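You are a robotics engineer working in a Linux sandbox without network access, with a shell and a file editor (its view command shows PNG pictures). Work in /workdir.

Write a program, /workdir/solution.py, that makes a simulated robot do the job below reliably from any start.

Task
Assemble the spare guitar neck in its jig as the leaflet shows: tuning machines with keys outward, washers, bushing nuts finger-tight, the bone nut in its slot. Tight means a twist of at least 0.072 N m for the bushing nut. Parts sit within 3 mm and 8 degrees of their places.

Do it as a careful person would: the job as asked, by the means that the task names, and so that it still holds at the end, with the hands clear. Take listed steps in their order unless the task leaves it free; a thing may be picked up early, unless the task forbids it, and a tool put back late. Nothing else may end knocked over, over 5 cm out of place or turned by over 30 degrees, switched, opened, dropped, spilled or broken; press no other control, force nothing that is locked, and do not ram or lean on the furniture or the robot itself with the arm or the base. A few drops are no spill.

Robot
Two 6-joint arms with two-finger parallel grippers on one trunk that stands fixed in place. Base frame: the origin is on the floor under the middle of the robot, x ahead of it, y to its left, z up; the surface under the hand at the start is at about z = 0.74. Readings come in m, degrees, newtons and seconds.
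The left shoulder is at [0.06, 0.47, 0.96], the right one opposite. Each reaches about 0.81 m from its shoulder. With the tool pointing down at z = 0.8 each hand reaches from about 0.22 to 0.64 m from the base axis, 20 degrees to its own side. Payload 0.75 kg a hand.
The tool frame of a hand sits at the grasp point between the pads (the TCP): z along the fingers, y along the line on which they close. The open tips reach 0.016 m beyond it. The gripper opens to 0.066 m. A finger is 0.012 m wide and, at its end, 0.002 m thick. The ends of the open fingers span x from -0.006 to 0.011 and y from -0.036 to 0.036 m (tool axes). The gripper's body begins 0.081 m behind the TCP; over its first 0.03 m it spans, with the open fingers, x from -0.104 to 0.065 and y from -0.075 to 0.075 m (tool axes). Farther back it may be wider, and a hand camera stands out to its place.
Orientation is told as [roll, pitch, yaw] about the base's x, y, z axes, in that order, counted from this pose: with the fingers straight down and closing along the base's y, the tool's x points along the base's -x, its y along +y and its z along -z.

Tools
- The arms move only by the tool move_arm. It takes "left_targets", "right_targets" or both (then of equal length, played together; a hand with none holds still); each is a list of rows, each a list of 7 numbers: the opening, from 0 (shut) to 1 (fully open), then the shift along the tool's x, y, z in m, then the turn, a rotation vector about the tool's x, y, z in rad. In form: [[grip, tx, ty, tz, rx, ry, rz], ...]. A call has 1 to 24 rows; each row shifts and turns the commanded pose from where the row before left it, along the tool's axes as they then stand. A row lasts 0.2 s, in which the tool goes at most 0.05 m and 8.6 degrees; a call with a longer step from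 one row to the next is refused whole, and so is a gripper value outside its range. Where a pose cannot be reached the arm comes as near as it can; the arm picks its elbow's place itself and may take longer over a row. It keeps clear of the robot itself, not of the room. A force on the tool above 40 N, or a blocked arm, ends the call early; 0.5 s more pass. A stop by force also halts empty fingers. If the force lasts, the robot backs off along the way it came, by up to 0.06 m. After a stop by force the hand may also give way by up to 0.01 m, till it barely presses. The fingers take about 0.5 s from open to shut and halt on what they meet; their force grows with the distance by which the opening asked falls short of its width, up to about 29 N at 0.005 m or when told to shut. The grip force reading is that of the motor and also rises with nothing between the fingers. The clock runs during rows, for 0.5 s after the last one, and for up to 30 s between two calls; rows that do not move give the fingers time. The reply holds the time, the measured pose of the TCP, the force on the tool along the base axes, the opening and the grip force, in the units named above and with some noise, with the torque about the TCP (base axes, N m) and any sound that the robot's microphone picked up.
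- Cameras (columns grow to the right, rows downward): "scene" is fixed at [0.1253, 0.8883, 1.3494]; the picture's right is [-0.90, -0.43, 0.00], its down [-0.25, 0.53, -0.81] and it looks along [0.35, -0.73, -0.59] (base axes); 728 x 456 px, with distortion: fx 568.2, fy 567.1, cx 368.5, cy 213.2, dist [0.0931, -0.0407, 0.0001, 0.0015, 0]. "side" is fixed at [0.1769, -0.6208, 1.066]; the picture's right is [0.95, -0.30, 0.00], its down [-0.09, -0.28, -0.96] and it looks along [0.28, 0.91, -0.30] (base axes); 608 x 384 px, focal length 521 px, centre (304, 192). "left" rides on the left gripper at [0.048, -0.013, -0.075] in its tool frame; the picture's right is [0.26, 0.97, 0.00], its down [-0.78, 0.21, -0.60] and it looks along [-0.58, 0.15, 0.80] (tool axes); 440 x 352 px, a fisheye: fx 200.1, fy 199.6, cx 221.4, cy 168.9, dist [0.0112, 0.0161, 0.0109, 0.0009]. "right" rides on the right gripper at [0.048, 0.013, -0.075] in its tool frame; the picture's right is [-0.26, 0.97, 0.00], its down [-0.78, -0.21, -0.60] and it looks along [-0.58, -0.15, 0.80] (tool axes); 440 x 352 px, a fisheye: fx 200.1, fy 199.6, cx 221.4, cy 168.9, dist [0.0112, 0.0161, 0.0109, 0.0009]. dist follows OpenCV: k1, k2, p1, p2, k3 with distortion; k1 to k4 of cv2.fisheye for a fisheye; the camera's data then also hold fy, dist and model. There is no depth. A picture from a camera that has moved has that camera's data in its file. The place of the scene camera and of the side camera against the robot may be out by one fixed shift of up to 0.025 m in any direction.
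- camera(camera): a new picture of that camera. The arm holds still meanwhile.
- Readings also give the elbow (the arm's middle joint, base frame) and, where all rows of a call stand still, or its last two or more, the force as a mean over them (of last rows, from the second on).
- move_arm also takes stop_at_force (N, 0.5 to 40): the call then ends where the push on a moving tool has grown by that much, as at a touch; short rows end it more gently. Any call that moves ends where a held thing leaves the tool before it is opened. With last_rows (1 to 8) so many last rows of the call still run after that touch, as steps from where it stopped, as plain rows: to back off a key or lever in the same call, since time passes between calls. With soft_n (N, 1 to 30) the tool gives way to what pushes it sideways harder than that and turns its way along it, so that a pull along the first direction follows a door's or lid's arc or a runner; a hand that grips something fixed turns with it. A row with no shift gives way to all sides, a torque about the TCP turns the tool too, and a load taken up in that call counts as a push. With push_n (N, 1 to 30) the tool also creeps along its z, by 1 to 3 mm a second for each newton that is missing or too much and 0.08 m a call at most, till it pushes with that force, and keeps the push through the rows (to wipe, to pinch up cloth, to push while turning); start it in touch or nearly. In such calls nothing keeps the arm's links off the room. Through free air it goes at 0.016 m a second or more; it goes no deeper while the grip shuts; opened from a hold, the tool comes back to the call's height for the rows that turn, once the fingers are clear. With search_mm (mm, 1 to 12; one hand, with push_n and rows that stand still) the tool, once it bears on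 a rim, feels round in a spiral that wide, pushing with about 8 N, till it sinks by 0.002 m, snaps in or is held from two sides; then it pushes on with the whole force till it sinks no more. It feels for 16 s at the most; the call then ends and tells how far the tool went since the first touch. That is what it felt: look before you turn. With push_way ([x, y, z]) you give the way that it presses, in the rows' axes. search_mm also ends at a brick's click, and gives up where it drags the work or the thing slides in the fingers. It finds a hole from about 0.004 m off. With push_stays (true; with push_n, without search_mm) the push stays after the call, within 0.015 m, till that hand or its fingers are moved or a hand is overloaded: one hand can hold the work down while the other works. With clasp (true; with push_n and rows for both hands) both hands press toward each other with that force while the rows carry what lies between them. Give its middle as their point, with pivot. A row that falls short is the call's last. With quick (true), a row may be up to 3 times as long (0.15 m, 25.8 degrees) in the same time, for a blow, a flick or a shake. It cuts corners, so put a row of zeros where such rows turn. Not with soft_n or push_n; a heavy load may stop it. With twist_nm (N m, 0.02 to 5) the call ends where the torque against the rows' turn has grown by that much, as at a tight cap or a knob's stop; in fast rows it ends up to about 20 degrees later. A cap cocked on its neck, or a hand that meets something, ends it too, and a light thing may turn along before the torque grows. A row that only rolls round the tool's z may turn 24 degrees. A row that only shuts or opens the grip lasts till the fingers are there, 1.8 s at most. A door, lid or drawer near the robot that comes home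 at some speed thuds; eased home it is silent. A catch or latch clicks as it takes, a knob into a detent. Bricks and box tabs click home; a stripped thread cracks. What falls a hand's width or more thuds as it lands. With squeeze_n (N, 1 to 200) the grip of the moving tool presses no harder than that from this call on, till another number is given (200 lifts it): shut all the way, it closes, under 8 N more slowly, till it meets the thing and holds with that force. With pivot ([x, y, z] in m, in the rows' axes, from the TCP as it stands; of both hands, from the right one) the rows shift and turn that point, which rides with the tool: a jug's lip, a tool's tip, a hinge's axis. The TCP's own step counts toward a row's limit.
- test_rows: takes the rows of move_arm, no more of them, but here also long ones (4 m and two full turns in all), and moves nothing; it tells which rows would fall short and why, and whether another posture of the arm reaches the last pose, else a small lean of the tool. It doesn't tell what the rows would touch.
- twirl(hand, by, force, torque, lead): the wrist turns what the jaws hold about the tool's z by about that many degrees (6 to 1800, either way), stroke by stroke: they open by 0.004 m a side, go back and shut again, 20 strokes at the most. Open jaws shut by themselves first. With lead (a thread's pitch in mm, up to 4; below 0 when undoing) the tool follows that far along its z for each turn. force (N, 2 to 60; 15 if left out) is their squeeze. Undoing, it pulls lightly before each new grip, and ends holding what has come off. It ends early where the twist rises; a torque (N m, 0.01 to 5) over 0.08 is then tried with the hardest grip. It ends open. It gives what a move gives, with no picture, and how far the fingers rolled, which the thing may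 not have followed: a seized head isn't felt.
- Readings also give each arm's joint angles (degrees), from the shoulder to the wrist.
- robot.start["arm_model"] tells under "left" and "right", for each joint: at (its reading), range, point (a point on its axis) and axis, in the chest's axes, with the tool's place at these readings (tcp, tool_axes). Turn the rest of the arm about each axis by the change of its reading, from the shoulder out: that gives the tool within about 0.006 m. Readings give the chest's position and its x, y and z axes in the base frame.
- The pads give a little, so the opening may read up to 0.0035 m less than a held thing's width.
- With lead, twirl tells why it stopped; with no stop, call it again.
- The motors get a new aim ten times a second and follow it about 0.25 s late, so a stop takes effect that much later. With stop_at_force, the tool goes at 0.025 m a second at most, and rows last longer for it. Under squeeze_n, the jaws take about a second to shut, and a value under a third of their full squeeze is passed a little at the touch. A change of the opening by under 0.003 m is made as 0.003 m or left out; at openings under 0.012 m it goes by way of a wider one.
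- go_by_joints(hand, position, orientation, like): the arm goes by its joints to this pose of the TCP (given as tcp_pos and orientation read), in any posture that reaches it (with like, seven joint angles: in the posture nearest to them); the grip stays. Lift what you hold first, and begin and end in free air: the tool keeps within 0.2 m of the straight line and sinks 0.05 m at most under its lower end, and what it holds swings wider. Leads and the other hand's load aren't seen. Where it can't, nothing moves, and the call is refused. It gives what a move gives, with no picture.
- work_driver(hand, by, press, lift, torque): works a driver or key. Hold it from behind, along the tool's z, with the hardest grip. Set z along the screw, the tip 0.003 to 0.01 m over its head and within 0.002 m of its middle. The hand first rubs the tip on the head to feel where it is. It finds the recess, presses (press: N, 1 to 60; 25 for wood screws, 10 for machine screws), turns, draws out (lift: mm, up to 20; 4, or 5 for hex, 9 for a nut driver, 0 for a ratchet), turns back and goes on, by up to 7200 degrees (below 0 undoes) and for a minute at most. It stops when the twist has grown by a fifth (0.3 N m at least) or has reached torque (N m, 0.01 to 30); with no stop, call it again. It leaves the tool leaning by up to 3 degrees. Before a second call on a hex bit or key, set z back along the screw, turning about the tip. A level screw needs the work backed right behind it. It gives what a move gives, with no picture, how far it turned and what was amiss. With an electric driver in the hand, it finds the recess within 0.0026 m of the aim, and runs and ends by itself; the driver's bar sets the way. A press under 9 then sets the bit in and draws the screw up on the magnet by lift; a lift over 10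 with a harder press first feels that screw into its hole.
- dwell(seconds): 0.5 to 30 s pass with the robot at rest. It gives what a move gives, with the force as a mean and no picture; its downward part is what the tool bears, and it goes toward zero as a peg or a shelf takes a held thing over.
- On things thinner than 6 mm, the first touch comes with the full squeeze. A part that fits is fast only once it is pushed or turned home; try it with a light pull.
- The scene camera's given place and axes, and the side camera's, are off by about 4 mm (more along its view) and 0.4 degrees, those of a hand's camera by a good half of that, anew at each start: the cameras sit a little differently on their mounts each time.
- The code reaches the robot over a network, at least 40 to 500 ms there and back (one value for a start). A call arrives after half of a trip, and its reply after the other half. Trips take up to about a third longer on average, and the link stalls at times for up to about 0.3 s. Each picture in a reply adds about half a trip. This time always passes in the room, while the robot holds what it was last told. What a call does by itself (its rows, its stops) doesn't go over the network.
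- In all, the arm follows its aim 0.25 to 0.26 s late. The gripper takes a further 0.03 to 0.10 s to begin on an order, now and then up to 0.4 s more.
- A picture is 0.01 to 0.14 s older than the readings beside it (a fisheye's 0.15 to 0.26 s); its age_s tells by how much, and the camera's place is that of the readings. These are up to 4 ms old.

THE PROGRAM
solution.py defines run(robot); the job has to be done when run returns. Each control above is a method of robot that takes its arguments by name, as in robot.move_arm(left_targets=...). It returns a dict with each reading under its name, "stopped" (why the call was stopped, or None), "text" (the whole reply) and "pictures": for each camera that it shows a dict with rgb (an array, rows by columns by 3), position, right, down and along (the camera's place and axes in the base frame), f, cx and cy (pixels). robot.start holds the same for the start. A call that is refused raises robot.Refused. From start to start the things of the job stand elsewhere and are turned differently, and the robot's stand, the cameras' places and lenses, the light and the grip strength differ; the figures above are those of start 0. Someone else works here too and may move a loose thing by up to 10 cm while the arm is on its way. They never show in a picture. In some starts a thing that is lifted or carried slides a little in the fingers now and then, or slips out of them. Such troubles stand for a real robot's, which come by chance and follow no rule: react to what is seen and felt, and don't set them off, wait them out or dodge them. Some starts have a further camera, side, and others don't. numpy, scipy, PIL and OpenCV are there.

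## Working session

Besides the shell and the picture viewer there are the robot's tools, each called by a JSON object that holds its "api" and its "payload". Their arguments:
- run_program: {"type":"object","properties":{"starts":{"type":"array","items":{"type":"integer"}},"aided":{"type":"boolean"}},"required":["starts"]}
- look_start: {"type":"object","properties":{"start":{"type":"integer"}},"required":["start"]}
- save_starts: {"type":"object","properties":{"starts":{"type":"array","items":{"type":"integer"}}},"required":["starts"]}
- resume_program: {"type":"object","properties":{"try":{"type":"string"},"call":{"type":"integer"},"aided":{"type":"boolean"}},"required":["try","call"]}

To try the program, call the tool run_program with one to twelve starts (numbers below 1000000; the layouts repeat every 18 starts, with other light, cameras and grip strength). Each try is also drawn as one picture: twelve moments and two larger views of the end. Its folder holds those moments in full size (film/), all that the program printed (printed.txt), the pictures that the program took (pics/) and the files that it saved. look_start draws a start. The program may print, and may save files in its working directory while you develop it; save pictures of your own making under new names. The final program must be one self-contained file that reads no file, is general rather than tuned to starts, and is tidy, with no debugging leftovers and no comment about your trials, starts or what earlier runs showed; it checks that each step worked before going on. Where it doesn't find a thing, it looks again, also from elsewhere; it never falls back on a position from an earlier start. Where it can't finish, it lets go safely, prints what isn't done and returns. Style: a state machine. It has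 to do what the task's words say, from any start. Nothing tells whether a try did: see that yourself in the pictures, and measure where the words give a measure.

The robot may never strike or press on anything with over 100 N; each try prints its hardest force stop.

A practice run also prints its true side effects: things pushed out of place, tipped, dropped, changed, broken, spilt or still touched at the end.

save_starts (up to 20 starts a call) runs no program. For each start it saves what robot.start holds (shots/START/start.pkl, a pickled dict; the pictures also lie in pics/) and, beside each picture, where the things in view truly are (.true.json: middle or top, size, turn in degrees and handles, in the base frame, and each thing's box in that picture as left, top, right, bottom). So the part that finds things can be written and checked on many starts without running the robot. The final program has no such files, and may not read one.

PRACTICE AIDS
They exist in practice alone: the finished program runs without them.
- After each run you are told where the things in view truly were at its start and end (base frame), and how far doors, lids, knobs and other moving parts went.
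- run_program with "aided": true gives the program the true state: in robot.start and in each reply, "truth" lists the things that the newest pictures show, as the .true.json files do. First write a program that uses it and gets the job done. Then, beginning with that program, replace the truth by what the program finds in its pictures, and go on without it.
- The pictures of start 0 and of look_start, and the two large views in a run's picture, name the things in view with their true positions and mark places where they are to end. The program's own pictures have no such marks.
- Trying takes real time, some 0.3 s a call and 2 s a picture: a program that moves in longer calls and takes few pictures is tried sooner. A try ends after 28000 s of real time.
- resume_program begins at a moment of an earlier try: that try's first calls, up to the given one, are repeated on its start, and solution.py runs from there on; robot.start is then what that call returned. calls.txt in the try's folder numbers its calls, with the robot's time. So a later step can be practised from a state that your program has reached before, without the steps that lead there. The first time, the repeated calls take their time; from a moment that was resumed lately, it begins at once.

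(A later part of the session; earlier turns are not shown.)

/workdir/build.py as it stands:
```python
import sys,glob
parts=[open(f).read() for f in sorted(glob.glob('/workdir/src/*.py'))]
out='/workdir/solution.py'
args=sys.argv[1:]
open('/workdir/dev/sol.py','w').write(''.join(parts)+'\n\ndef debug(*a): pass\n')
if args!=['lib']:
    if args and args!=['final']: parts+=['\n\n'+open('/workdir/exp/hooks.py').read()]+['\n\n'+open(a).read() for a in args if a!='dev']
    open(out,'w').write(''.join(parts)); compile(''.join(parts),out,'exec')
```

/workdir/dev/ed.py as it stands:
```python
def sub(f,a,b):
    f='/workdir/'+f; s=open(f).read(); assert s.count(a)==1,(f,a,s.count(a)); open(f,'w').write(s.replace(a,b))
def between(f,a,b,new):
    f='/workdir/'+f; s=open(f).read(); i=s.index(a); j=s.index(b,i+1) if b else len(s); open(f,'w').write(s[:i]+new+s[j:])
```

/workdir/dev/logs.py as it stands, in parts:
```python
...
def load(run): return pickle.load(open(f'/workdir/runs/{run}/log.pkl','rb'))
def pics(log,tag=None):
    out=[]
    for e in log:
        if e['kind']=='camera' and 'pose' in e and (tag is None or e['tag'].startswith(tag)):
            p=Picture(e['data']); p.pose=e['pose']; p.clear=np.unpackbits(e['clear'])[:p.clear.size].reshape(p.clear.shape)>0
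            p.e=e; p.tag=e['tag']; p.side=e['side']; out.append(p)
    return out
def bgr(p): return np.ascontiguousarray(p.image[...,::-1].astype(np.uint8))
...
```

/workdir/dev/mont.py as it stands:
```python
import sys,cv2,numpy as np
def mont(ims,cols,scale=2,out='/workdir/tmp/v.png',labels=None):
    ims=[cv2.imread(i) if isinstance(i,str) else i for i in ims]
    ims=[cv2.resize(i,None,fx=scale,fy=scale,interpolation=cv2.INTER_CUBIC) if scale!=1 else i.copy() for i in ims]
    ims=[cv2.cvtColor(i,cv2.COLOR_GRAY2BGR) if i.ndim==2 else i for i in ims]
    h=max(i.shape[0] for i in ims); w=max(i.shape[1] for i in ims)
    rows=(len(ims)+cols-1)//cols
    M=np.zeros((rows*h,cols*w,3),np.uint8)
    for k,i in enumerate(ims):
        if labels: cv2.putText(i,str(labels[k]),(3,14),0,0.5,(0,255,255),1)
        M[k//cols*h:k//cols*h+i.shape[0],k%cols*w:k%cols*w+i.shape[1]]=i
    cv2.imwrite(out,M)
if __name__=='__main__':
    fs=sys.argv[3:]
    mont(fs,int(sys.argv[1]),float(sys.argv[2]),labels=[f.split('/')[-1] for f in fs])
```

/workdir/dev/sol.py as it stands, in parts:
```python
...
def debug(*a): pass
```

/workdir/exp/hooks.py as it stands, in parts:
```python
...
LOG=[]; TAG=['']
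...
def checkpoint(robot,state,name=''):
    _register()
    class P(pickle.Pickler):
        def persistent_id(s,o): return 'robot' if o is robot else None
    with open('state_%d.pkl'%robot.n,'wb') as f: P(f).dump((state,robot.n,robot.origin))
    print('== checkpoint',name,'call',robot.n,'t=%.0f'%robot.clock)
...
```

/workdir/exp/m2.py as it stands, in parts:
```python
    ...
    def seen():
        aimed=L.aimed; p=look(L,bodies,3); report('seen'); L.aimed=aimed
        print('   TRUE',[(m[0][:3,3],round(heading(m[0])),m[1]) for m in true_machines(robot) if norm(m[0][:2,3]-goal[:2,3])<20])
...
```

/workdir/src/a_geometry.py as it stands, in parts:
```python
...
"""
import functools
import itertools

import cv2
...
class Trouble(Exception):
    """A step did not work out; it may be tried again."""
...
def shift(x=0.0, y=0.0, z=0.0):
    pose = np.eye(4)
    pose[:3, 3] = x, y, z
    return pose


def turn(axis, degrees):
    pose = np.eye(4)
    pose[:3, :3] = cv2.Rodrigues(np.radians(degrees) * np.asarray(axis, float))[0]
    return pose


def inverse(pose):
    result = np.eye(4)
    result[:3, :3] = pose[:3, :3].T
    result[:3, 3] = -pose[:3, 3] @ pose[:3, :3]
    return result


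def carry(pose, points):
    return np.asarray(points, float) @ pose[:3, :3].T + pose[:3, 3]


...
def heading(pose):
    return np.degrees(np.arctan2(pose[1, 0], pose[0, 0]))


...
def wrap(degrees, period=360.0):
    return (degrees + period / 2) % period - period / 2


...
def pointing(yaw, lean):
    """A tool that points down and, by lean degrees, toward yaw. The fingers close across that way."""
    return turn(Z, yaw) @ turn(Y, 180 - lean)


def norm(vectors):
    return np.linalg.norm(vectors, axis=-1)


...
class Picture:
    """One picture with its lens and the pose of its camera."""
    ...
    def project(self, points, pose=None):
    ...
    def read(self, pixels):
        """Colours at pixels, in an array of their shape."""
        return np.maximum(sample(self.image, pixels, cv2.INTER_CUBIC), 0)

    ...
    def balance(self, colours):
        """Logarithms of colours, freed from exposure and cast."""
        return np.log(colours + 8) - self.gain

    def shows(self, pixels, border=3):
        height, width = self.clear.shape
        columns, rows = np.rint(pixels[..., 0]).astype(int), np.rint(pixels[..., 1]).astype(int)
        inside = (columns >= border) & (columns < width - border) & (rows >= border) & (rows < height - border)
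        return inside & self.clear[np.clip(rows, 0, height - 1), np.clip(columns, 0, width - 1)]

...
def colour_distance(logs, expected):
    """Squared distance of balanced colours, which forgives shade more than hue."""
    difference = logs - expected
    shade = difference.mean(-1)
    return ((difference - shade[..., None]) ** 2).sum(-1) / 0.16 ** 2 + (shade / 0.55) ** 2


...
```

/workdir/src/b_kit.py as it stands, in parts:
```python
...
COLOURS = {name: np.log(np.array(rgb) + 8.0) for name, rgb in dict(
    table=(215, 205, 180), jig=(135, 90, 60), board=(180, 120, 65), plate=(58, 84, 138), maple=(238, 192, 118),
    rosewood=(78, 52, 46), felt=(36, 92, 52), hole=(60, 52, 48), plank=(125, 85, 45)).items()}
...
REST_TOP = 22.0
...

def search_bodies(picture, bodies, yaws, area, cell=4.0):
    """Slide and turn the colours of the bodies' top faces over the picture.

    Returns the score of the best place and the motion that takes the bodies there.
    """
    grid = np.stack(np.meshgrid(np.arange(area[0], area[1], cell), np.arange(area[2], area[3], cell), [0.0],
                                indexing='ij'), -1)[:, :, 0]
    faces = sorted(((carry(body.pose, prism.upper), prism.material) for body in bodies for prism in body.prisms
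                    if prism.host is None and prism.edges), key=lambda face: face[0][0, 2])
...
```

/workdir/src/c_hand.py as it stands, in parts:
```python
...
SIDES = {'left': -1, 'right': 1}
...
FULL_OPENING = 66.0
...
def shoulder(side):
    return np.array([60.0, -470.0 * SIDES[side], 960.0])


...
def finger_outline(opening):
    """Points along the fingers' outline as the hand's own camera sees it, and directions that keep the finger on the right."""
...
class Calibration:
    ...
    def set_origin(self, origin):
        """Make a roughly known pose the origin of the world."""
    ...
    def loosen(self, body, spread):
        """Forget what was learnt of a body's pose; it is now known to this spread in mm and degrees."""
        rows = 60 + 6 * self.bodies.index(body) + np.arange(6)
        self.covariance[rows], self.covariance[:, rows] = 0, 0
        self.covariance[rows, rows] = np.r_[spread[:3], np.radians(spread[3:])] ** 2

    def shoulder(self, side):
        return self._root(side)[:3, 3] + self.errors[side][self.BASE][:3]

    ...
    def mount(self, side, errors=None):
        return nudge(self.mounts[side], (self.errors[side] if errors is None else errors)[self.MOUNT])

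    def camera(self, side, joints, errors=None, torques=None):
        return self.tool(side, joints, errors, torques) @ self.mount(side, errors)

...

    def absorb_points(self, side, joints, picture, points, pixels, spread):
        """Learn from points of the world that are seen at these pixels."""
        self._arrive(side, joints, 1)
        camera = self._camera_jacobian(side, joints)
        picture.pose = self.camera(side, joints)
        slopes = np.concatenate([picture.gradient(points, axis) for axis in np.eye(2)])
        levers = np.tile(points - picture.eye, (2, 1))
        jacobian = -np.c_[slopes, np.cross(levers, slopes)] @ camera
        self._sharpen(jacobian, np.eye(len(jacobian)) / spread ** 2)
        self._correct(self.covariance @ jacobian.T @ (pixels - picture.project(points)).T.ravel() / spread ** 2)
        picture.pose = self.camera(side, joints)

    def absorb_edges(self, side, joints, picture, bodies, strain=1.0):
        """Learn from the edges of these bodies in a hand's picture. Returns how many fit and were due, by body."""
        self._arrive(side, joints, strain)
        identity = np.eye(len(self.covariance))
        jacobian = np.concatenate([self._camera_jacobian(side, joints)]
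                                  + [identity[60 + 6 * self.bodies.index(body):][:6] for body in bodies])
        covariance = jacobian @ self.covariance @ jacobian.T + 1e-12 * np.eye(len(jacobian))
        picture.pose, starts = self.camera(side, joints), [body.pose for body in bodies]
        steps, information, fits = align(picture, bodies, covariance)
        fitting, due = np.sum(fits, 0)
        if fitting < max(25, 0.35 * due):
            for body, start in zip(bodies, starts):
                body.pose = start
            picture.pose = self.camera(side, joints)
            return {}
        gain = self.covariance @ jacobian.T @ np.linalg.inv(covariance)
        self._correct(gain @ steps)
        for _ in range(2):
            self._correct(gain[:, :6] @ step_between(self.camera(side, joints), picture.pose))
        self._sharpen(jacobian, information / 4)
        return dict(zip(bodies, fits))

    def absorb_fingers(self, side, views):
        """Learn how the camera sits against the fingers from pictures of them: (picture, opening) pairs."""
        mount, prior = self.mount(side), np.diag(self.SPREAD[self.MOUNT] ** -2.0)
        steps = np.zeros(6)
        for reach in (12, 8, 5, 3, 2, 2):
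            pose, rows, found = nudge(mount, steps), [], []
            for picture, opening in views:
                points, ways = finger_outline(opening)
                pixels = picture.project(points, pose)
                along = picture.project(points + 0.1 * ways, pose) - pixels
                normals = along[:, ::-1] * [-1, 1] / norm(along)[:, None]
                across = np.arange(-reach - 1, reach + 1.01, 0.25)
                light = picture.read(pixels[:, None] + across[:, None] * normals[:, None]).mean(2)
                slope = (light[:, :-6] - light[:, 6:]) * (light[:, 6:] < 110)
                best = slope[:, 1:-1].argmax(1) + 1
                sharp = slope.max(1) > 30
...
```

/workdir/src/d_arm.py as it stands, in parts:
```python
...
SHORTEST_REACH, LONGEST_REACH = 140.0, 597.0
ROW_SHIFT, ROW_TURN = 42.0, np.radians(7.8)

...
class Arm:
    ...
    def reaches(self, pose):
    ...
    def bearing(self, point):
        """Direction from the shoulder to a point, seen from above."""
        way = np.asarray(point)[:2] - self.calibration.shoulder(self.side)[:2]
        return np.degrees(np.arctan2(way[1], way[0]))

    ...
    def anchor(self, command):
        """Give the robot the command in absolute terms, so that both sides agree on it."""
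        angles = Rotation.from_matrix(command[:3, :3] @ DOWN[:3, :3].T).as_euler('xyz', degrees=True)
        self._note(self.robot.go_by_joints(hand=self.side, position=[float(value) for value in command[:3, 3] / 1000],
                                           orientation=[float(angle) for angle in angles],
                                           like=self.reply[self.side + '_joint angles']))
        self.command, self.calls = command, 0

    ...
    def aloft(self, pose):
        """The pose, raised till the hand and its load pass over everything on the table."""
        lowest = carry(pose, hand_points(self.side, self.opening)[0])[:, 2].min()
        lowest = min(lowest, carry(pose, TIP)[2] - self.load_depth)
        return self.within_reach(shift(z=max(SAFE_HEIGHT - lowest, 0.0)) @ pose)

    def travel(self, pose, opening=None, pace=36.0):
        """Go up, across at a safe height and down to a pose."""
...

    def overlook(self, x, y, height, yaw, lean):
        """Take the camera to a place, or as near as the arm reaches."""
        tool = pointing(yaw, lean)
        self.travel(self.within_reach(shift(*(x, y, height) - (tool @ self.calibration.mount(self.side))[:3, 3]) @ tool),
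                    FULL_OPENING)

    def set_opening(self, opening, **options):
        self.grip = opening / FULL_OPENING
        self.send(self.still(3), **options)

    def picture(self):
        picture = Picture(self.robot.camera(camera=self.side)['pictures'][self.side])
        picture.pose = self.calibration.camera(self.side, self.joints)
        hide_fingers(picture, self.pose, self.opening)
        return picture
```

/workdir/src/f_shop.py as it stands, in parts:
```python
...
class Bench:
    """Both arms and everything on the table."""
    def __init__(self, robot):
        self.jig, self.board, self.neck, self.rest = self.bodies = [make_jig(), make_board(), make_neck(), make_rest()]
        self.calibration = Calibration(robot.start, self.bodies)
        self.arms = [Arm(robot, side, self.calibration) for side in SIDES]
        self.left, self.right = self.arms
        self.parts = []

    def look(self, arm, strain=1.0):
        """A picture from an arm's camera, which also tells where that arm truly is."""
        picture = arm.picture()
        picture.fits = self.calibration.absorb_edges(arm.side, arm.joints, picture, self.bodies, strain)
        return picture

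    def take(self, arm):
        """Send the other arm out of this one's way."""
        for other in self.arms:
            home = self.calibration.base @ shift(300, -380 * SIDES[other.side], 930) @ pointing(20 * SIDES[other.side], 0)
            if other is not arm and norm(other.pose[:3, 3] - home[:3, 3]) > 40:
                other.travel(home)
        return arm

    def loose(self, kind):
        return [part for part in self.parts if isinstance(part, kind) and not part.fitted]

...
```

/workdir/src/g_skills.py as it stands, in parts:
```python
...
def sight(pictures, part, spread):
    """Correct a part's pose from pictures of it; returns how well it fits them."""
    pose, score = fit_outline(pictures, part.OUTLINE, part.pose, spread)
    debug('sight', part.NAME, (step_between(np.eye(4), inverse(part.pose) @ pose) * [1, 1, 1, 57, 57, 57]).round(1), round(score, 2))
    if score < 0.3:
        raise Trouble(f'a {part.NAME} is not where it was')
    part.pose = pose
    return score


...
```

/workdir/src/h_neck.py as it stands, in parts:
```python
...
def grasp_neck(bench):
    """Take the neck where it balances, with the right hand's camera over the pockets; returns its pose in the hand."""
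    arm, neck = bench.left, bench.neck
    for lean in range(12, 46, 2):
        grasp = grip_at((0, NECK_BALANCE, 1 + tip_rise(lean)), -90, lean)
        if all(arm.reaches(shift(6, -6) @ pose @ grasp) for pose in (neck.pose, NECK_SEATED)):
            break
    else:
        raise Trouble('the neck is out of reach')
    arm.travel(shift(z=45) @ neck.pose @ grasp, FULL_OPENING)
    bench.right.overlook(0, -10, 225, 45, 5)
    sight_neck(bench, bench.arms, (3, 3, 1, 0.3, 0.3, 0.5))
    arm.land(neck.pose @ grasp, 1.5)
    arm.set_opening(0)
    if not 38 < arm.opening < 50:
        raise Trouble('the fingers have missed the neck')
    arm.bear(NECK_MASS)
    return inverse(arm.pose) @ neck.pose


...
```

```bash
cd /workdir && cat > tmp/e.py <<'EOF'
from ed import *
between('src/b_kit.py','def search_bodies(',None,'''def likeness_map(pictures, points, material):
    """How much the pictures show a material's colour at these points; steep views count most."""
    sums, weights = 0.3 * 0.02, 0.02
    for picture in pictures:
        pixels, rays = picture.project(points), picture.eye - points
        weight = picture.shows(pixels) * (rays[..., 2] / norm(rays)) ** (8 if picture.fisheye else 0)
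        sums = sums + weight * np.exp(-0.25 * colour_distance(picture.balance(picture.read(pixels)), COLOURS[material]))
        weights = weights + weight
    return (sums / weights).astype(np.float32)


def search_body(pictures, body, level, area, yaws, taken=(), cell=4.0):
    """Slide and turn the colours of a body's top faces over the pictures, past the places that other bodies take.

    Returns the score and the pose of the best place.
    """
    grid = np.stack(np.meshgrid(np.arange(area[0], area[1], cell), np.arange(area[2], area[3], cell), [0.0],
                                indexing='ij'), -1)[:, :, 0]
    solids = sorted((prism for prism in body.prisms if prism.host is None and prism.edges), key=lambda prism: prism.top)
    free = ~covered(grid, taken, 0.0)
    layers = [likeness_map(pictures, grid, 'table')]
    layers += [likeness_map(pictures, grid + (level + prism.top) * Z, prism.material) * free for prism in solids]
    corners = np.concatenate([prism.upper for prism in solids])
    middle = (corners.min(0) + corners.max(0)) / 2 * [1, 1, 0]

    def best_place(yaw):
        pose = turn(Z, yaw) @ shift(*-middle)
        half = np.ceil(np.abs(carry(pose, corners)[:, :2]).max(0) / cell).astype(int) + 4
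        labels = np.zeros(2 * half + 1, np.uint8)
        for index, prism in enumerate(solids):
            outline = np.rint(16 * (carry(pose, prism.upper)[:, :2] / cell + half)[:, ::-1]).astype(np.int32)
            cv2.fillConvexPoly(labels, outline, index + 1, shift=4)
        masks = [(labels == 0) & (cv2.dilate(labels, np.ones((7, 7))) > 0)]
        masks += [labels == index + 1 for index in range(len(solids))]
        shares, score = np.sqrt([mask.sum() for mask in masks]), 1.0
        for layer, mask, share in zip(layers, masks, shares):
            mean = cv2.filter2D(layer, -1, mask.astype(np.float32) / max(share ** 2, 1), borderType=cv2.BORDER_CONSTANT)
            score = score * (np.maximum(mean, 0) + 0.02) ** (share / shares.sum())
        return float(score.max()), shift(*grid[np.unravel_index(score.argmax(), score.shape)] + level * Z) @ pose

    rough = max(map(best_place, yaws), key=lambda entry: entry[0])
    return max(map(best_place, heading(rough[1]) + np.arange(-3, 3.1, 0.5)), key=lambda entry: entry[0])


def covered(points, bodies, margin):
    """Which points lie within a margin of the bodies, seen from above."""
    inside = np.zeros(points.shape[:-1], bool)
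    for body in bodies:
        local = carry(inverse(body.pose), points)
        for prism in body.prisms:
            inside |= (local @ prism.normals[2:].T - prism.levels[2:]).max(-1) < margin
    return inside
''')
between('src/d_arm.py','    def overlook(','    def set_opening(','''    def vantage(self, point, distance, yaw):
        """A pose from which the camera sees a point between the fingers, as steeply and as near that yaw as it can."""
        turned = wrap(self.bearing(point) - yaw)
        for _, share, lean in sorted((abs(lean + 8) + 0.4 * abs(share * turned), share, lean)
                                     for share in (0, 0.5, 1) for lean in range(-24, 49, 4)):
            tool = pointing(yaw + share * turned, lean)
            pose = shift(*point - carry(tool, self.calibration.mount(self.side)[:3, 3] + distance * GAZE)) @ tool
            if self.reaches(pose) and self.aloft(pose)[2, 3] < pose[2, 3] + 15:
                return self.aloft(pose)
        return None

    def watch(self, point, distance, yaw, opening=FULL_OPENING):
        """Take the camera to see a point; tells whether it could."""
        pose = self.vantage(np.asarray(point, float), distance, yaw)
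        if pose is not None:
            self.travel(pose, opening)
        return pose is not None

''')
sub('src/d_arm.py',"""        picture.pose = self.calibration.camera(self.side, self.joints)
        hide""","""        picture.side, picture.joints, picture.opening = self.side, self.joints, self.opening
        picture.pose = self.calibration.camera(self.side, self.joints)
        hide""")
sub('src/d_arm.py',"ROW_SHIFT, ROW_TURN =","GAZE = np.array([-0.2, 0.0, 0.98])\nROW_SHIFT, ROW_TURN =")
sub('src/c_hand.py','''    def absorb_points(self, side, joints, picture, points, pixels, spread):
        """Learn from points of the world that are seen at these pixels."""
''','''    def absorb_points(self, picture, points, pixels, spread):
        """Learn from points of the world that a hand's picture shows at these pixels."""
        side, joints = picture.side, picture.joints
''')
sub('src/c_hand.py','''    def absorb_edges(self, side, joints, picture, bodies, strain=1.0):
        """Learn from the edges of these bodies in a hand's picture. Returns how many fit and were due, by body."""
''','''    def absorb_edges(self, picture, bodies, strain=1.0):
        """Learn from the edges of these bodies in a hand's picture. Returns how many fit and were due, by body."""
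        side, joints = picture.side, picture.joints
''')
sub('src/c_hand.py','''    def absorb_fingers(self, side, views):
        """Learn how the camera sits against the fingers from pictures of them: (picture, opening) pairs."""
''','''    def absorb_fingers(self, side, views):
        """Learn how the camera sits against the fingers from pictures of them."""
''')
sub('src/c_hand.py','''            for picture, opening in views:
                points, ways = finger_outline(opening)''','''            for picture in views:
                points, ways = finger_outline(picture.opening)''')
sub('src/f_shop.py',"absorb_edges(arm.side, arm.joints, picture, self.bodies, strain)","absorb_edges(picture, self.located, strain)")
sub('src/f_shop.py',"        self.parts = []\n","        self.located, self.parts = [self.jig], []\n")
sub('src/h_neck.py',"bench.right.overlook(0, -10, 225, 45, 5)","bench.right.watch((15, 5, 30), 205, 45)")
sub('src/g_skills.py',"""    if score < 0.3:
        raise Trouble(f'a {part.NAME} does not lie""","""    if score < 0.2:
        raise Trouble(f'a {part.NAME} does not lie""")
EOF
dev/py tmp/e.py; cat > src/k_survey.py <<'EOF'


# ---------------------------------------------------------------- getting to know the bench

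TABLE = (-400, 400, -400, 800)
ALL_ROUND = np.arange(-180, 180, 4)


def lattice(xs, ys):
    """Points on the table in rows that go back and forth."""
    return [np.array([x, y, 0.0]) for index, y in enumerate(ys) for x in xs[::1 if index % 2 else -1]]


def locate_jig(bench, robot):
    """Make the jig, as the fixed camera sees it, the origin of the world. The hands draw back if they hide it."""
    for arm in bench.arms:
        arm.anchor(arm.command)
    bench.take(None)
    for _ in range(3):
        picture = Picture(robot.camera(camera='scene')['pictures']['scene'])
        picture.pose = bench.calibration.base @ picture.pose
        score, pose = search_body([picture], bench.jig, 0.0, (100, 900, -500, 700), ALL_ROUND)
        debug('jig', round(100 * score), pose[:2, 3], heading(pose))
        if score > 0.35:
            return bench.calibration.set_origin(pose)
    raise Trouble('the jig is not in sight')


def orient(bench, arm):
    """Find the jig's plate in an arm's camera, and so where that arm stands; then look at it from other sides."""
    calibration, points = bench.calibration, np.array([(x, y, 15.0) for x in (-40, 40) for y in (-60, 150)])
    before = copy.deepcopy((calibration.errors, calibration.covariance))
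    for distance, yaw in ((270, 0), (320, arm.bearing((0, 0))), (230, -arm.bearing((0, 0)) / 3)):
        calibration.errors, calibration.covariance = copy.deepcopy(before)
        if bench.take(arm).watch((-10, 20, 0), distance, yaw, 20.0):
            narrow = arm.picture()
            arm.set_opening(FULL_OPENING)
            picture = arm.picture()
            score, pose = search_body([picture], bench.jig, 0.0, (-200, 200, -250, 750), np.arange(-12, 13, 4))
            calibration.absorb_points(picture, points, picture.project(carry(pose, points)), 4.0)
            fitting, due = calibration.absorb_edges(picture, [bench.jig]).get(bench.jig, (0, 1))
            debug('orient', arm.side, round(100 * score), pose[:2, 3], heading(pose), fitting, due)
            if fitting > max(40, 0.55 * due):
                break
    else:
        raise Trouble(f'the {arm.side} hand does not find the jig')
    pictures = [picture]
    for yaw in (1, 1.9):
        if arm.watch((-20, -10 * SIDES[arm.side], 0), 190, yaw * arm.bearing((0, 0))):
            pictures.append(bench.look(arm))
    ok = calibration.absorb_fingers(arm.side, pictures + [narrow])
    debug('fingers', ok, calibration.errors[arm.side][18:21])
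    return pictures


def look_over(bench, points, yaw=0.0, distance=200.0):
    """Pictures of these points, each from the arm that is nearer."""
    pictures = []
    for arm in sorted(bench.arms, key=lambda arm: norm(arm.pose[:2, 3])):
        for point in points:
            if bench.nearer_arm(point) is arm and arm.vantage(point, distance, yaw) is not None:
                bench.take(arm).watch(point, distance, yaw)
                pictures.append(bench.look(arm))
    return pictures


def locate_bodies(bench, pictures):
    """Find the neck on its rest and the parts board, and let them sharpen all the pictures' poses."""
    for body, level, yaws, name in ((bench.neck, REST_TOP, ALL_ROUND, 'neck'), (bench.board, 0.0, ALL_ROUND / 2, 'parts board')):
        if body not in bench.located:
            score, body.pose = search_body(pictures, body, level, TABLE, yaws, bench.located)
            debug(name, round(100 * score), body.pose[:2, 3], heading(body.pose))
            if score < 0.45:
                raise Trouble(f'the {name} is not in sight')
            bench.calibration.loosen(body, (4, 4, 0.01, 0.01, 0.01, 0.7))
            bench.located.append(body)
    bench.rest.pose = shift(z=-REST_TOP) @ bench.neck.pose
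    bench.located.append(bench.rest)
    for picture in pictures:
        picture.fits = bench.calibration.absorb_edges(picture, bench.located)
        debug('again', picture.eye, np.ravel(list(picture.fits.values())))
    bench.rest.pose = shift(z=-REST_TOP) @ bench.neck.pose
    debug('bodies', bench.neck.pose[:3, 3], heading(bench.neck.pose), bench.board.pose[:3, 3], heading(bench.board.pose))
EOF
cat > tmp/e.py <<'EOF'
from ed import *
sub('src/a_geometry.py',"import functools\nimport itertools\n","import copy\nimport functools\nimport itertools\n")
sub('src/f_shop.py',"    def loose(self, kind):","""    def nearer_arm(self, point):
        return min(self.arms, key=lambda arm: norm(point - self.calibration.shoulder(arm.side)))

    def loose(self, kind):""")
EOF
dev/py tmp/e.py; cat > exp/s1.py <<'EOF'
def experiment(robot):
    b=Bench(robot); TAG[0]='jig'; locate_jig(b,robot); TAG[0]='orient'
    P=orient(b,b.right)+orient(b,b.left); TAG[0]='survey'
    P+=look_over(b,lattice((-160,-55,55),(-140,-10,120,260,400,540)))
    locate_bodies(b,P)
    b.seen={}
    for e in LOG:
        for t in e.get('reply',{}).get('truth') or []: b.seen[(t['name'],tuple(t['centre']))]=t
    checkpoint(robot,b,'survey')
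EOF
python3 build.py exp/s1.py
```

```text
(no output)
```

{"api": "run_program", "payload": {"starts": [3,7,11,23], "aided": true}}

```text
start 3: the program ran to its end; ended at 109 s after 60 calls; force stops 0; side effects: none; picture: runs/048_start3/film.png
truly, at the start (base frame, m): guitar neck middle [0.633, 0.215, 0.775], turned -90.0 degrees; tuning machine middle [0.361, 0.183, 0.76], turned -16.0 degrees; washer middle [0.375, 0.114, 0.749], turned -88.0 degrees; tuning machine middle [0.363, 0.528, 0.76], turned 124.0 degrees; washer middle [0.403, 0.079, 0.757], turned -90.0 degrees; tuning machine middle [0.426, 0.384, 0.76], turned 155.0 degrees; washer middle [0.389, 0.042, 0.749], turned -95.0 degrees; tuning machine middle [0.421, 0.225, 0.76], turned -149.0 degrees; washer middle [0.403, 0.007, 0.757], turned -90.0 degrees; tuning machine middle [0.443, 0.023, 0.76], turned -178.0 degrees; washer middle [0.403, -0.029, 0.757], turned -90.0 degrees; tuning machine middle [0.423, 0.321, 0.76], turned -118.0 degrees; washer middle [0.392, -0.063, 0.753], turned -95.0 degrees; bone nut middle [0.383, -0.103, 0.76], turned -90.0 degrees; bushing nut middle [0.403, -0.168, 0.746], turned 104.0 degrees; bushing nut middle [0.429, 0.281, 0.746], turned 23.0 degrees
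truly, at the end (base frame, m): guitar neck middle [0.633, 0.215, 0.775], turned -90.0 degrees; tuning machine middle [0.361, 0.183, 0.76], turned -16.0 degrees; washer middle [0.375, 0.114, 0.749], turned -88.0 degrees; tuning machine middle [0.363, 0.528, 0.76], turned 124.0 degrees; washer middle [0.403, 0.079, 0.757], turned -90.0 degrees; tuning machine middle [0.426, 0.384, 0.76], turned 155.0 degrees; washer middle [0.389, 0.042, 0.749], turned -95.0 degrees; tuning machine middle [0.421, 0.225, 0.76], turned -149.0 degrees; washer middle [0.403, 0.007, 0.757], turned -90.0 degrees; tuning machine middle [0.443, 0.023, 0.76], turned -178.0 degrees; washer middle [0.403, -0.029, 0.757], turned -90.0 degrees; tuning machine middle [0.423, 0.321, 0.76], turned -118.0 degrees; washer middle [0.392, -0.063, 0.753], turned -95.0 degrees; bone nut middle [0.383, -0.103, 0.76], turned -90.0 degrees; bushing nut middle [0.403, -0.168, 0.746], turned 104.0 degrees; bushing nut middle [0.429, 0.281, 0.746], turned 23.0 degrees
== checkpoint survey call 60 t=108

start 7: the program ran to its end; ended at 93 s after 60 calls; force stops 0; side effects: none; picture: runs/048_start7/film.png
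truly, at the start (base frame, m): guitar neck middle [0.633, 0.215, 0.775], turned -90.0 degrees; tuning machine middle [0.422, 0.442, 0.76], turned 97.0 degrees; washer middle [0.378, 0.119, 0.749], turned -95.0 degrees; tuning machine middle [0.416, 0.359, 0.76], turned -131.0 degrees; washer middle [0.415, 0.077, 0.753], turned -92.0 degrees; tuning machine middle [0.391, 0.517, 0.76], turned 130.0 degrees; washer middle [0.375, 0.086, 0.749], turned -77.0 degrees; tuning machine middle [0.446, 0.537, 0.76], turned -2.0 degrees; washer middle [0.375, 0.004, 0.749], turned -103.0 degrees; tuning machine middle [0.4, 0.263, 0.76], turned 43.0 degrees; washer middle [0.403, -0.029, 0.757], turned -90.0 degrees; tuning machine middle [0.45, 0.026, 0.76], turned 73.0 degrees; washer middle [0.416, -0.061, 0.749], turned -91.0 degrees; bone nut middle [0.383, -0.103, 0.76], turned -90.0 degrees; bushing nut middle [0.374, -0.055, 0.754], turned 89.0 degrees; bushing nut middle [0.348, 0.348, 0.746], turned 157.0 degrees
truly, at the end (base frame, m): guitar neck middle [0.633, 0.215, 0.775], turned -90.0 degrees; tuning machine middle [0.422, 0.442, 0.76], turned 97.0 degrees; washer middle [0.378, 0.119, 0.749], turned -95.0 degrees; tuning machine middle [0.416, 0.359, 0.76], turned -131.0 degrees; washer middle [0.415, 0.077, 0.753], turned -92.0 degrees; tuning machine middle [0.391, 0.517, 0.76], turned 130.0 degrees; washer middle [0.375, 0.086, 0.749], turned -77.0 degrees; tuning machine middle [0.446, 0.537, 0.76], turned -2.0 degrees; washer middle [0.375, 0.004, 0.749], turned -103.0 degrees; tuning machine middle [0.4, 0.263, 0.76], turned 43.0 degrees; washer middle [0.403, -0.029, 0.757], turned -90.0 degrees; tuning machine middle [0.45, 0.026, 0.76],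 turned 73.0 degrees; washer middle [0.416, -0.061, 0.749], turned -91.0 degrees; bone nut middle [0.383, -0.103, 0.76], turned -90.0 degrees; bushing nut middle [0.374, -0.055, 0.754], turned 89.0 degrees; bushing nut middle [0.348, 0.348, 0.746], turned 157.0 degrees
== checkpoint survey call 60 t=92

start 11: the program ran to its end; ended at 113 s after 60 calls; force stops 0; side effects: none; picture: runs/048_start11/film.png
truly, at the start (base frame, m): guitar neck middle [0.633, 0.215, 0.775], turned -90.0 degrees; tuning machine middle [0.408, 0.401, 0.76], turned 125.0 degrees; washer middle [0.374, 0.122, 0.749], turned -97.0 degrees; tuning machine middle [0.406, 0.533, 0.76], turned -68.0 degrees; washer middle [0.403, 0.079, 0.757], turned -90.0 degrees; tuning machine middle [0.453, 0.106, 0.76], turned -131.0 degrees; washer middle [0.374, 0.045, 0.749], turned -98.0 degrees; tuning machine middle [0.448, 0.315, 0.76], turned -88.0 degrees; washer middle [0.403, 0.007, 0.757], turned -90.0 degrees; tuning machine middle [0.342, 0.329, 0.76], turned 19.0 degrees; washer middle [0.38, -0.025, 0.749], turned -95.0 degrees; tuning machine middle [0.35, 0.212, 0.76], turned 92.0 degrees; washer middle [0.417, -0.065, 0.749], turned -86.0 degrees; bone nut middle [0.383, -0.103, 0.76], turned -90.0 degrees; bushing nut middle [0.59, 0.294, 0.746], turned -108.0 degrees; bushing nut middle [0.327, 0.172, 0.746], turned 99.0 degrees
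truly, at the end (base frame, m): guitar neck middle [0.633, 0.215, 0.775], turned -90.0 degrees; tuning machine middle [0.408, 0.401, 0.76], turned 125.0 degrees; washer middle [0.374, 0.122, 0.749], turned -97.0 degrees; tuning machine middle [0.406, 0.533, 0.76], turned -68.0 degrees; washer middle [0.403, 0.079, 0.757], turned -90.0 degrees; tuning machine middle [0.453, 0.106, 0.76], turned -131.0 degrees; washer middle [0.374, 0.045, 0.749], turned -98.0 degrees; tuning machine middle [0.448, 0.315, 0.76], turned -88.0 degrees; washer middle [0.403, 0.007, 0.757], turned -90.0 degrees; tuning machine middle [0.342, 0.329, 0.76], turned 19.0 degrees; washer middle [0.38, -0.025, 0.749], turned -95.0 degrees; tuning machine middle [0.35, 0.212, 0.76], turned 92.0 degrees; washer middle [0.417, -0.065, 0.749], turned -86.0 degrees; bone nut middle [0.383, -0.103, 0.76], turned -90.0 degrees; bushing nut middle [0.59, 0.294, 0.746], turned -108.0 degrees; bushing nut middle [0.327, 0.172, 0.746], turned 99.0 degrees
== checkpoint survey call 60 t=113

start 23: the program ran to its end; ended at 92 s after 62 calls; force stops 0; side effects: none; picture: runs/048_start23/film.png
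truly, at the start (base frame, m): guitar neck middle [0.533, 0.115, 0.775], turned -90.0 degrees; tuning machine middle [0.33, 0.478, 0.76], turned -96.0 degrees; washer middle [0.284, 0.026, 0.749], turned -83.0 degrees; tuning machine middle [0.256, 0.248, 0.76], turned 80.0 degrees; washer middle [0.279, -0.012, 0.749], turned -98.0 degrees; tuning machine middle [0.352, 0.238, 0.76], turned 43.0 degrees; washer middle [0.316, -0.043, 0.749], turned -92.0 degrees; tuning machine middle [0.244, 0.38, 0.76], turned 63.0 degrees; washer middle [0.282, -0.087, 0.749], turned -103.0 degrees; tuning machine middle [0.239, 0.116, 0.76], turned -135.0 degrees; washer middle [0.286, -0.124, 0.749], turned -84.0 degrees; tuning machine middle [0.323, 0.099, 0.76], turned -112.0 degrees; washer middle [0.273, -0.162, 0.749], turned -88.0 degrees; bone nut middle [0.283, -0.203, 0.76], turned -90.0 degrees; bushing nut middle [0.469, 0.01, 0.746], turned 115.0 degrees; bushing nut middle [0.269, -0.229, 0.754], turned -174.0 degrees
truly, at the end (base frame, m): guitar neck middle [0.533, 0.115, 0.775], turned -90.0 degrees; tuning machine middle [0.33, 0.478, 0.76], turned -96.0 degrees; washer middle [0.284, 0.026, 0.749], turned -83.0 degrees; tuning machine middle [0.256, 0.248, 0.76], turned 80.0 degrees; washer middle [0.279, -0.012, 0.749], turned -98.0 degrees; tuning machine middle [0.352, 0.238, 0.76], turned 43.0 degrees; washer middle [0.316, -0.043, 0.749], turned -92.0 degrees; tuning machine middle [0.244, 0.38, 0.76], turned 63.0 degrees; washer middle [0.282, -0.087, 0.749], turned -103.0 degrees; tuning machine middle [0.239, 0.116, 0.76], turned -135.0 degrees; washer middle [0.286, -0.124, 0.749], turned -84.0 degrees; tuning machine middle [0.323, 0.099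, 0.76], turned -112.0 degrees; washer middle [0.273, -0.162, 0.749], turned -88.0 degrees; bone nut middle [0.283, -0.203, 0.76], turned -90.0 degrees; bushing nut middle [0.469, 0.01, 0.746], turned 115.0 degrees; bushing nut middle [0.269, -0.229, 0.754], turned -174.0 degrees
== checkpoint survey call 62 t=92
```

```bash
cd /workdir && for s in 3 7 11 23; do echo "-- $s"; grep -v again runs/048_start$s/debug.txt; done; grep again runs/048_start3/debug.txt; cat > tmp/s.py <<'EOF'
from logs import *
log=load('048_start3'); P=pics(log)
mont([bgr(p) for p in P[8:20]],4,0.8,labels=[p.e['n'] for p in P[8:20]])
print(len(P))
EOF
dev/py tmp/s.py
```

```text
-- 3
5 jig 61 [526.2 -15.2] 0.5
9 orient right 48 [-18.6 -13.1] -1.5 137 150
13 fingers True [ 0.2  1.9 -4.3]
18 orient left 49 [-27.7  -0.4] -4.5 192 237
22 fingers True [ 1.2 -2.5 -0.2]
60 neck 73 [114.1  -0.2] 0.5
60 parts board 60 [-132.   36.] -0.5
60 bodies [116.2  -0.2  22. ] 0.0 [-134.6   35.3   -0. ] -0.0
-- 7
5 jig 66 [528.  -19.2] 0.0
9 orient right 48 [ -1.4 -15.3] 7.0 134 147
13 fingers True [-3.2 -0.3 -1.3]
18 orient left 50 [  4.  -17.2] 0.0 171 193
22 fingers True [ 1.4 -2.3 -0.9]
60 neck 73 [114.1  -0.2] 0.5
60 parts board 61 [-132.   36.] -0.5
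60 bodies [116.2  -0.2  22. ] 0.0 [-134.4   35.2   -0. ] 0.0
-- 11
5 jig 63 [520.4 -15.2] 1.0
9 orient right 48 [-10.2  -5.2] -0.5 172 189
13 fingers True [-1.   0.8 -3.9]
18 orient left 47 [-9.4 18.9] 1.5 194 223
22 fingers True [-3.5  0.6  4.3]
60 neck 73 [114.1  -0.2] 0.5
60 parts board 59 [-132.   36.] -0.5
60 bodies [116.1  -0.3  22. ] 0.0 [-134.7   35.4   -0. ] -0.0
-- 23
5 jig 50 [ 412.  -111.2] 0.0
9 orient right 49 [-3.3  3.3] -3.5 173 181
13 fingers True [ 3.1 -2.8 -2.5]
18 orient left 47 [ 1.8 30.8] -0.5 177 195
22 fingers True [ 3.5  1.4 -2.8]
62 neck 73 [114.1  -0.2] 0.5
62 parts board 63 [-132.   36.] -0.5
62 bodies [116.3  -0.1  22. ] 0.0 [-134.5   35.2   -0. ] 0.0
60 again [-128.9   36.4  239.1] [147 160  49  66  32  32   0   0]
60 again [-64.7 -45.5 175.5] [143 147  66  84   0   9   0   0]
60 again [-31.8 -85.8 173.1] [150 173  71 101  38  43   0   0]
60 again [-140.7   -2.1  224.3] [221 240  43  60  33  34   0   0]
60 again [-81.6  69.6 163.6] [168 177  71  91  12  13   0   0]
60 again [-21.8 109.1 161.2] [102 124  60  81  58  60   0   0]
60 again [-25.2 119.2 182.1] [150 159  81 107   0   0   0   0]
60 again [-66.8 119.4 203.1] [ 94 115  75  75  10  12   0   0]
60 again [-172.9  120.1  199. ] [ 92  93  48  65  95 103   0   0]
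60 again [-170.5  259.2  200.8] [90 90 54 63 37 37  0  0]
60 again [-66.6 260.2 200. ] [57 83 68 68  7  9  0  0]
60 again [ 28.5 260.3 198.6] [123 144  39  39   0   0   0   0]
60 again [ 43.2 400.7 198.4] [108 147  31  31   0   0   0   0]
60 again [-65.6 399.8 200.8] [38 53 67 68  0  0  0  0]
60 again [-171.3  399.4  201.2] [103 125  61  61  22  25   0   0]
60 again [-171.3  539.8  201.4] [ 89 128  37  37   0   0   0   0]
60 again [-65.9 540.7 200.6] [44 93 36 38  0  0  0  0]
60 again [ 43.  539.6 199.8] [50 81 26 26  0  0  0  0]
60 again [   4.4 -138.4  195.9] [71 84 24 53  0  0  0  0]
60 again [ -67.3 -139.4  200.5] [29 42  6 10  0  0  0  0]
60 again [-170.9 -139.5  201.1] [ 2  2 13 18 45 46  0  0]
60 again [-170.1  -10.6  203.4] [107 116  45  64 105 110   0   0]
60 again [-94.4  -8.8 199.3] [104 126  46  66  23  71   0   0]
60 again [-49.3 -10.1 164.8] [142 153  61  87   0   0   0   0]
26
```

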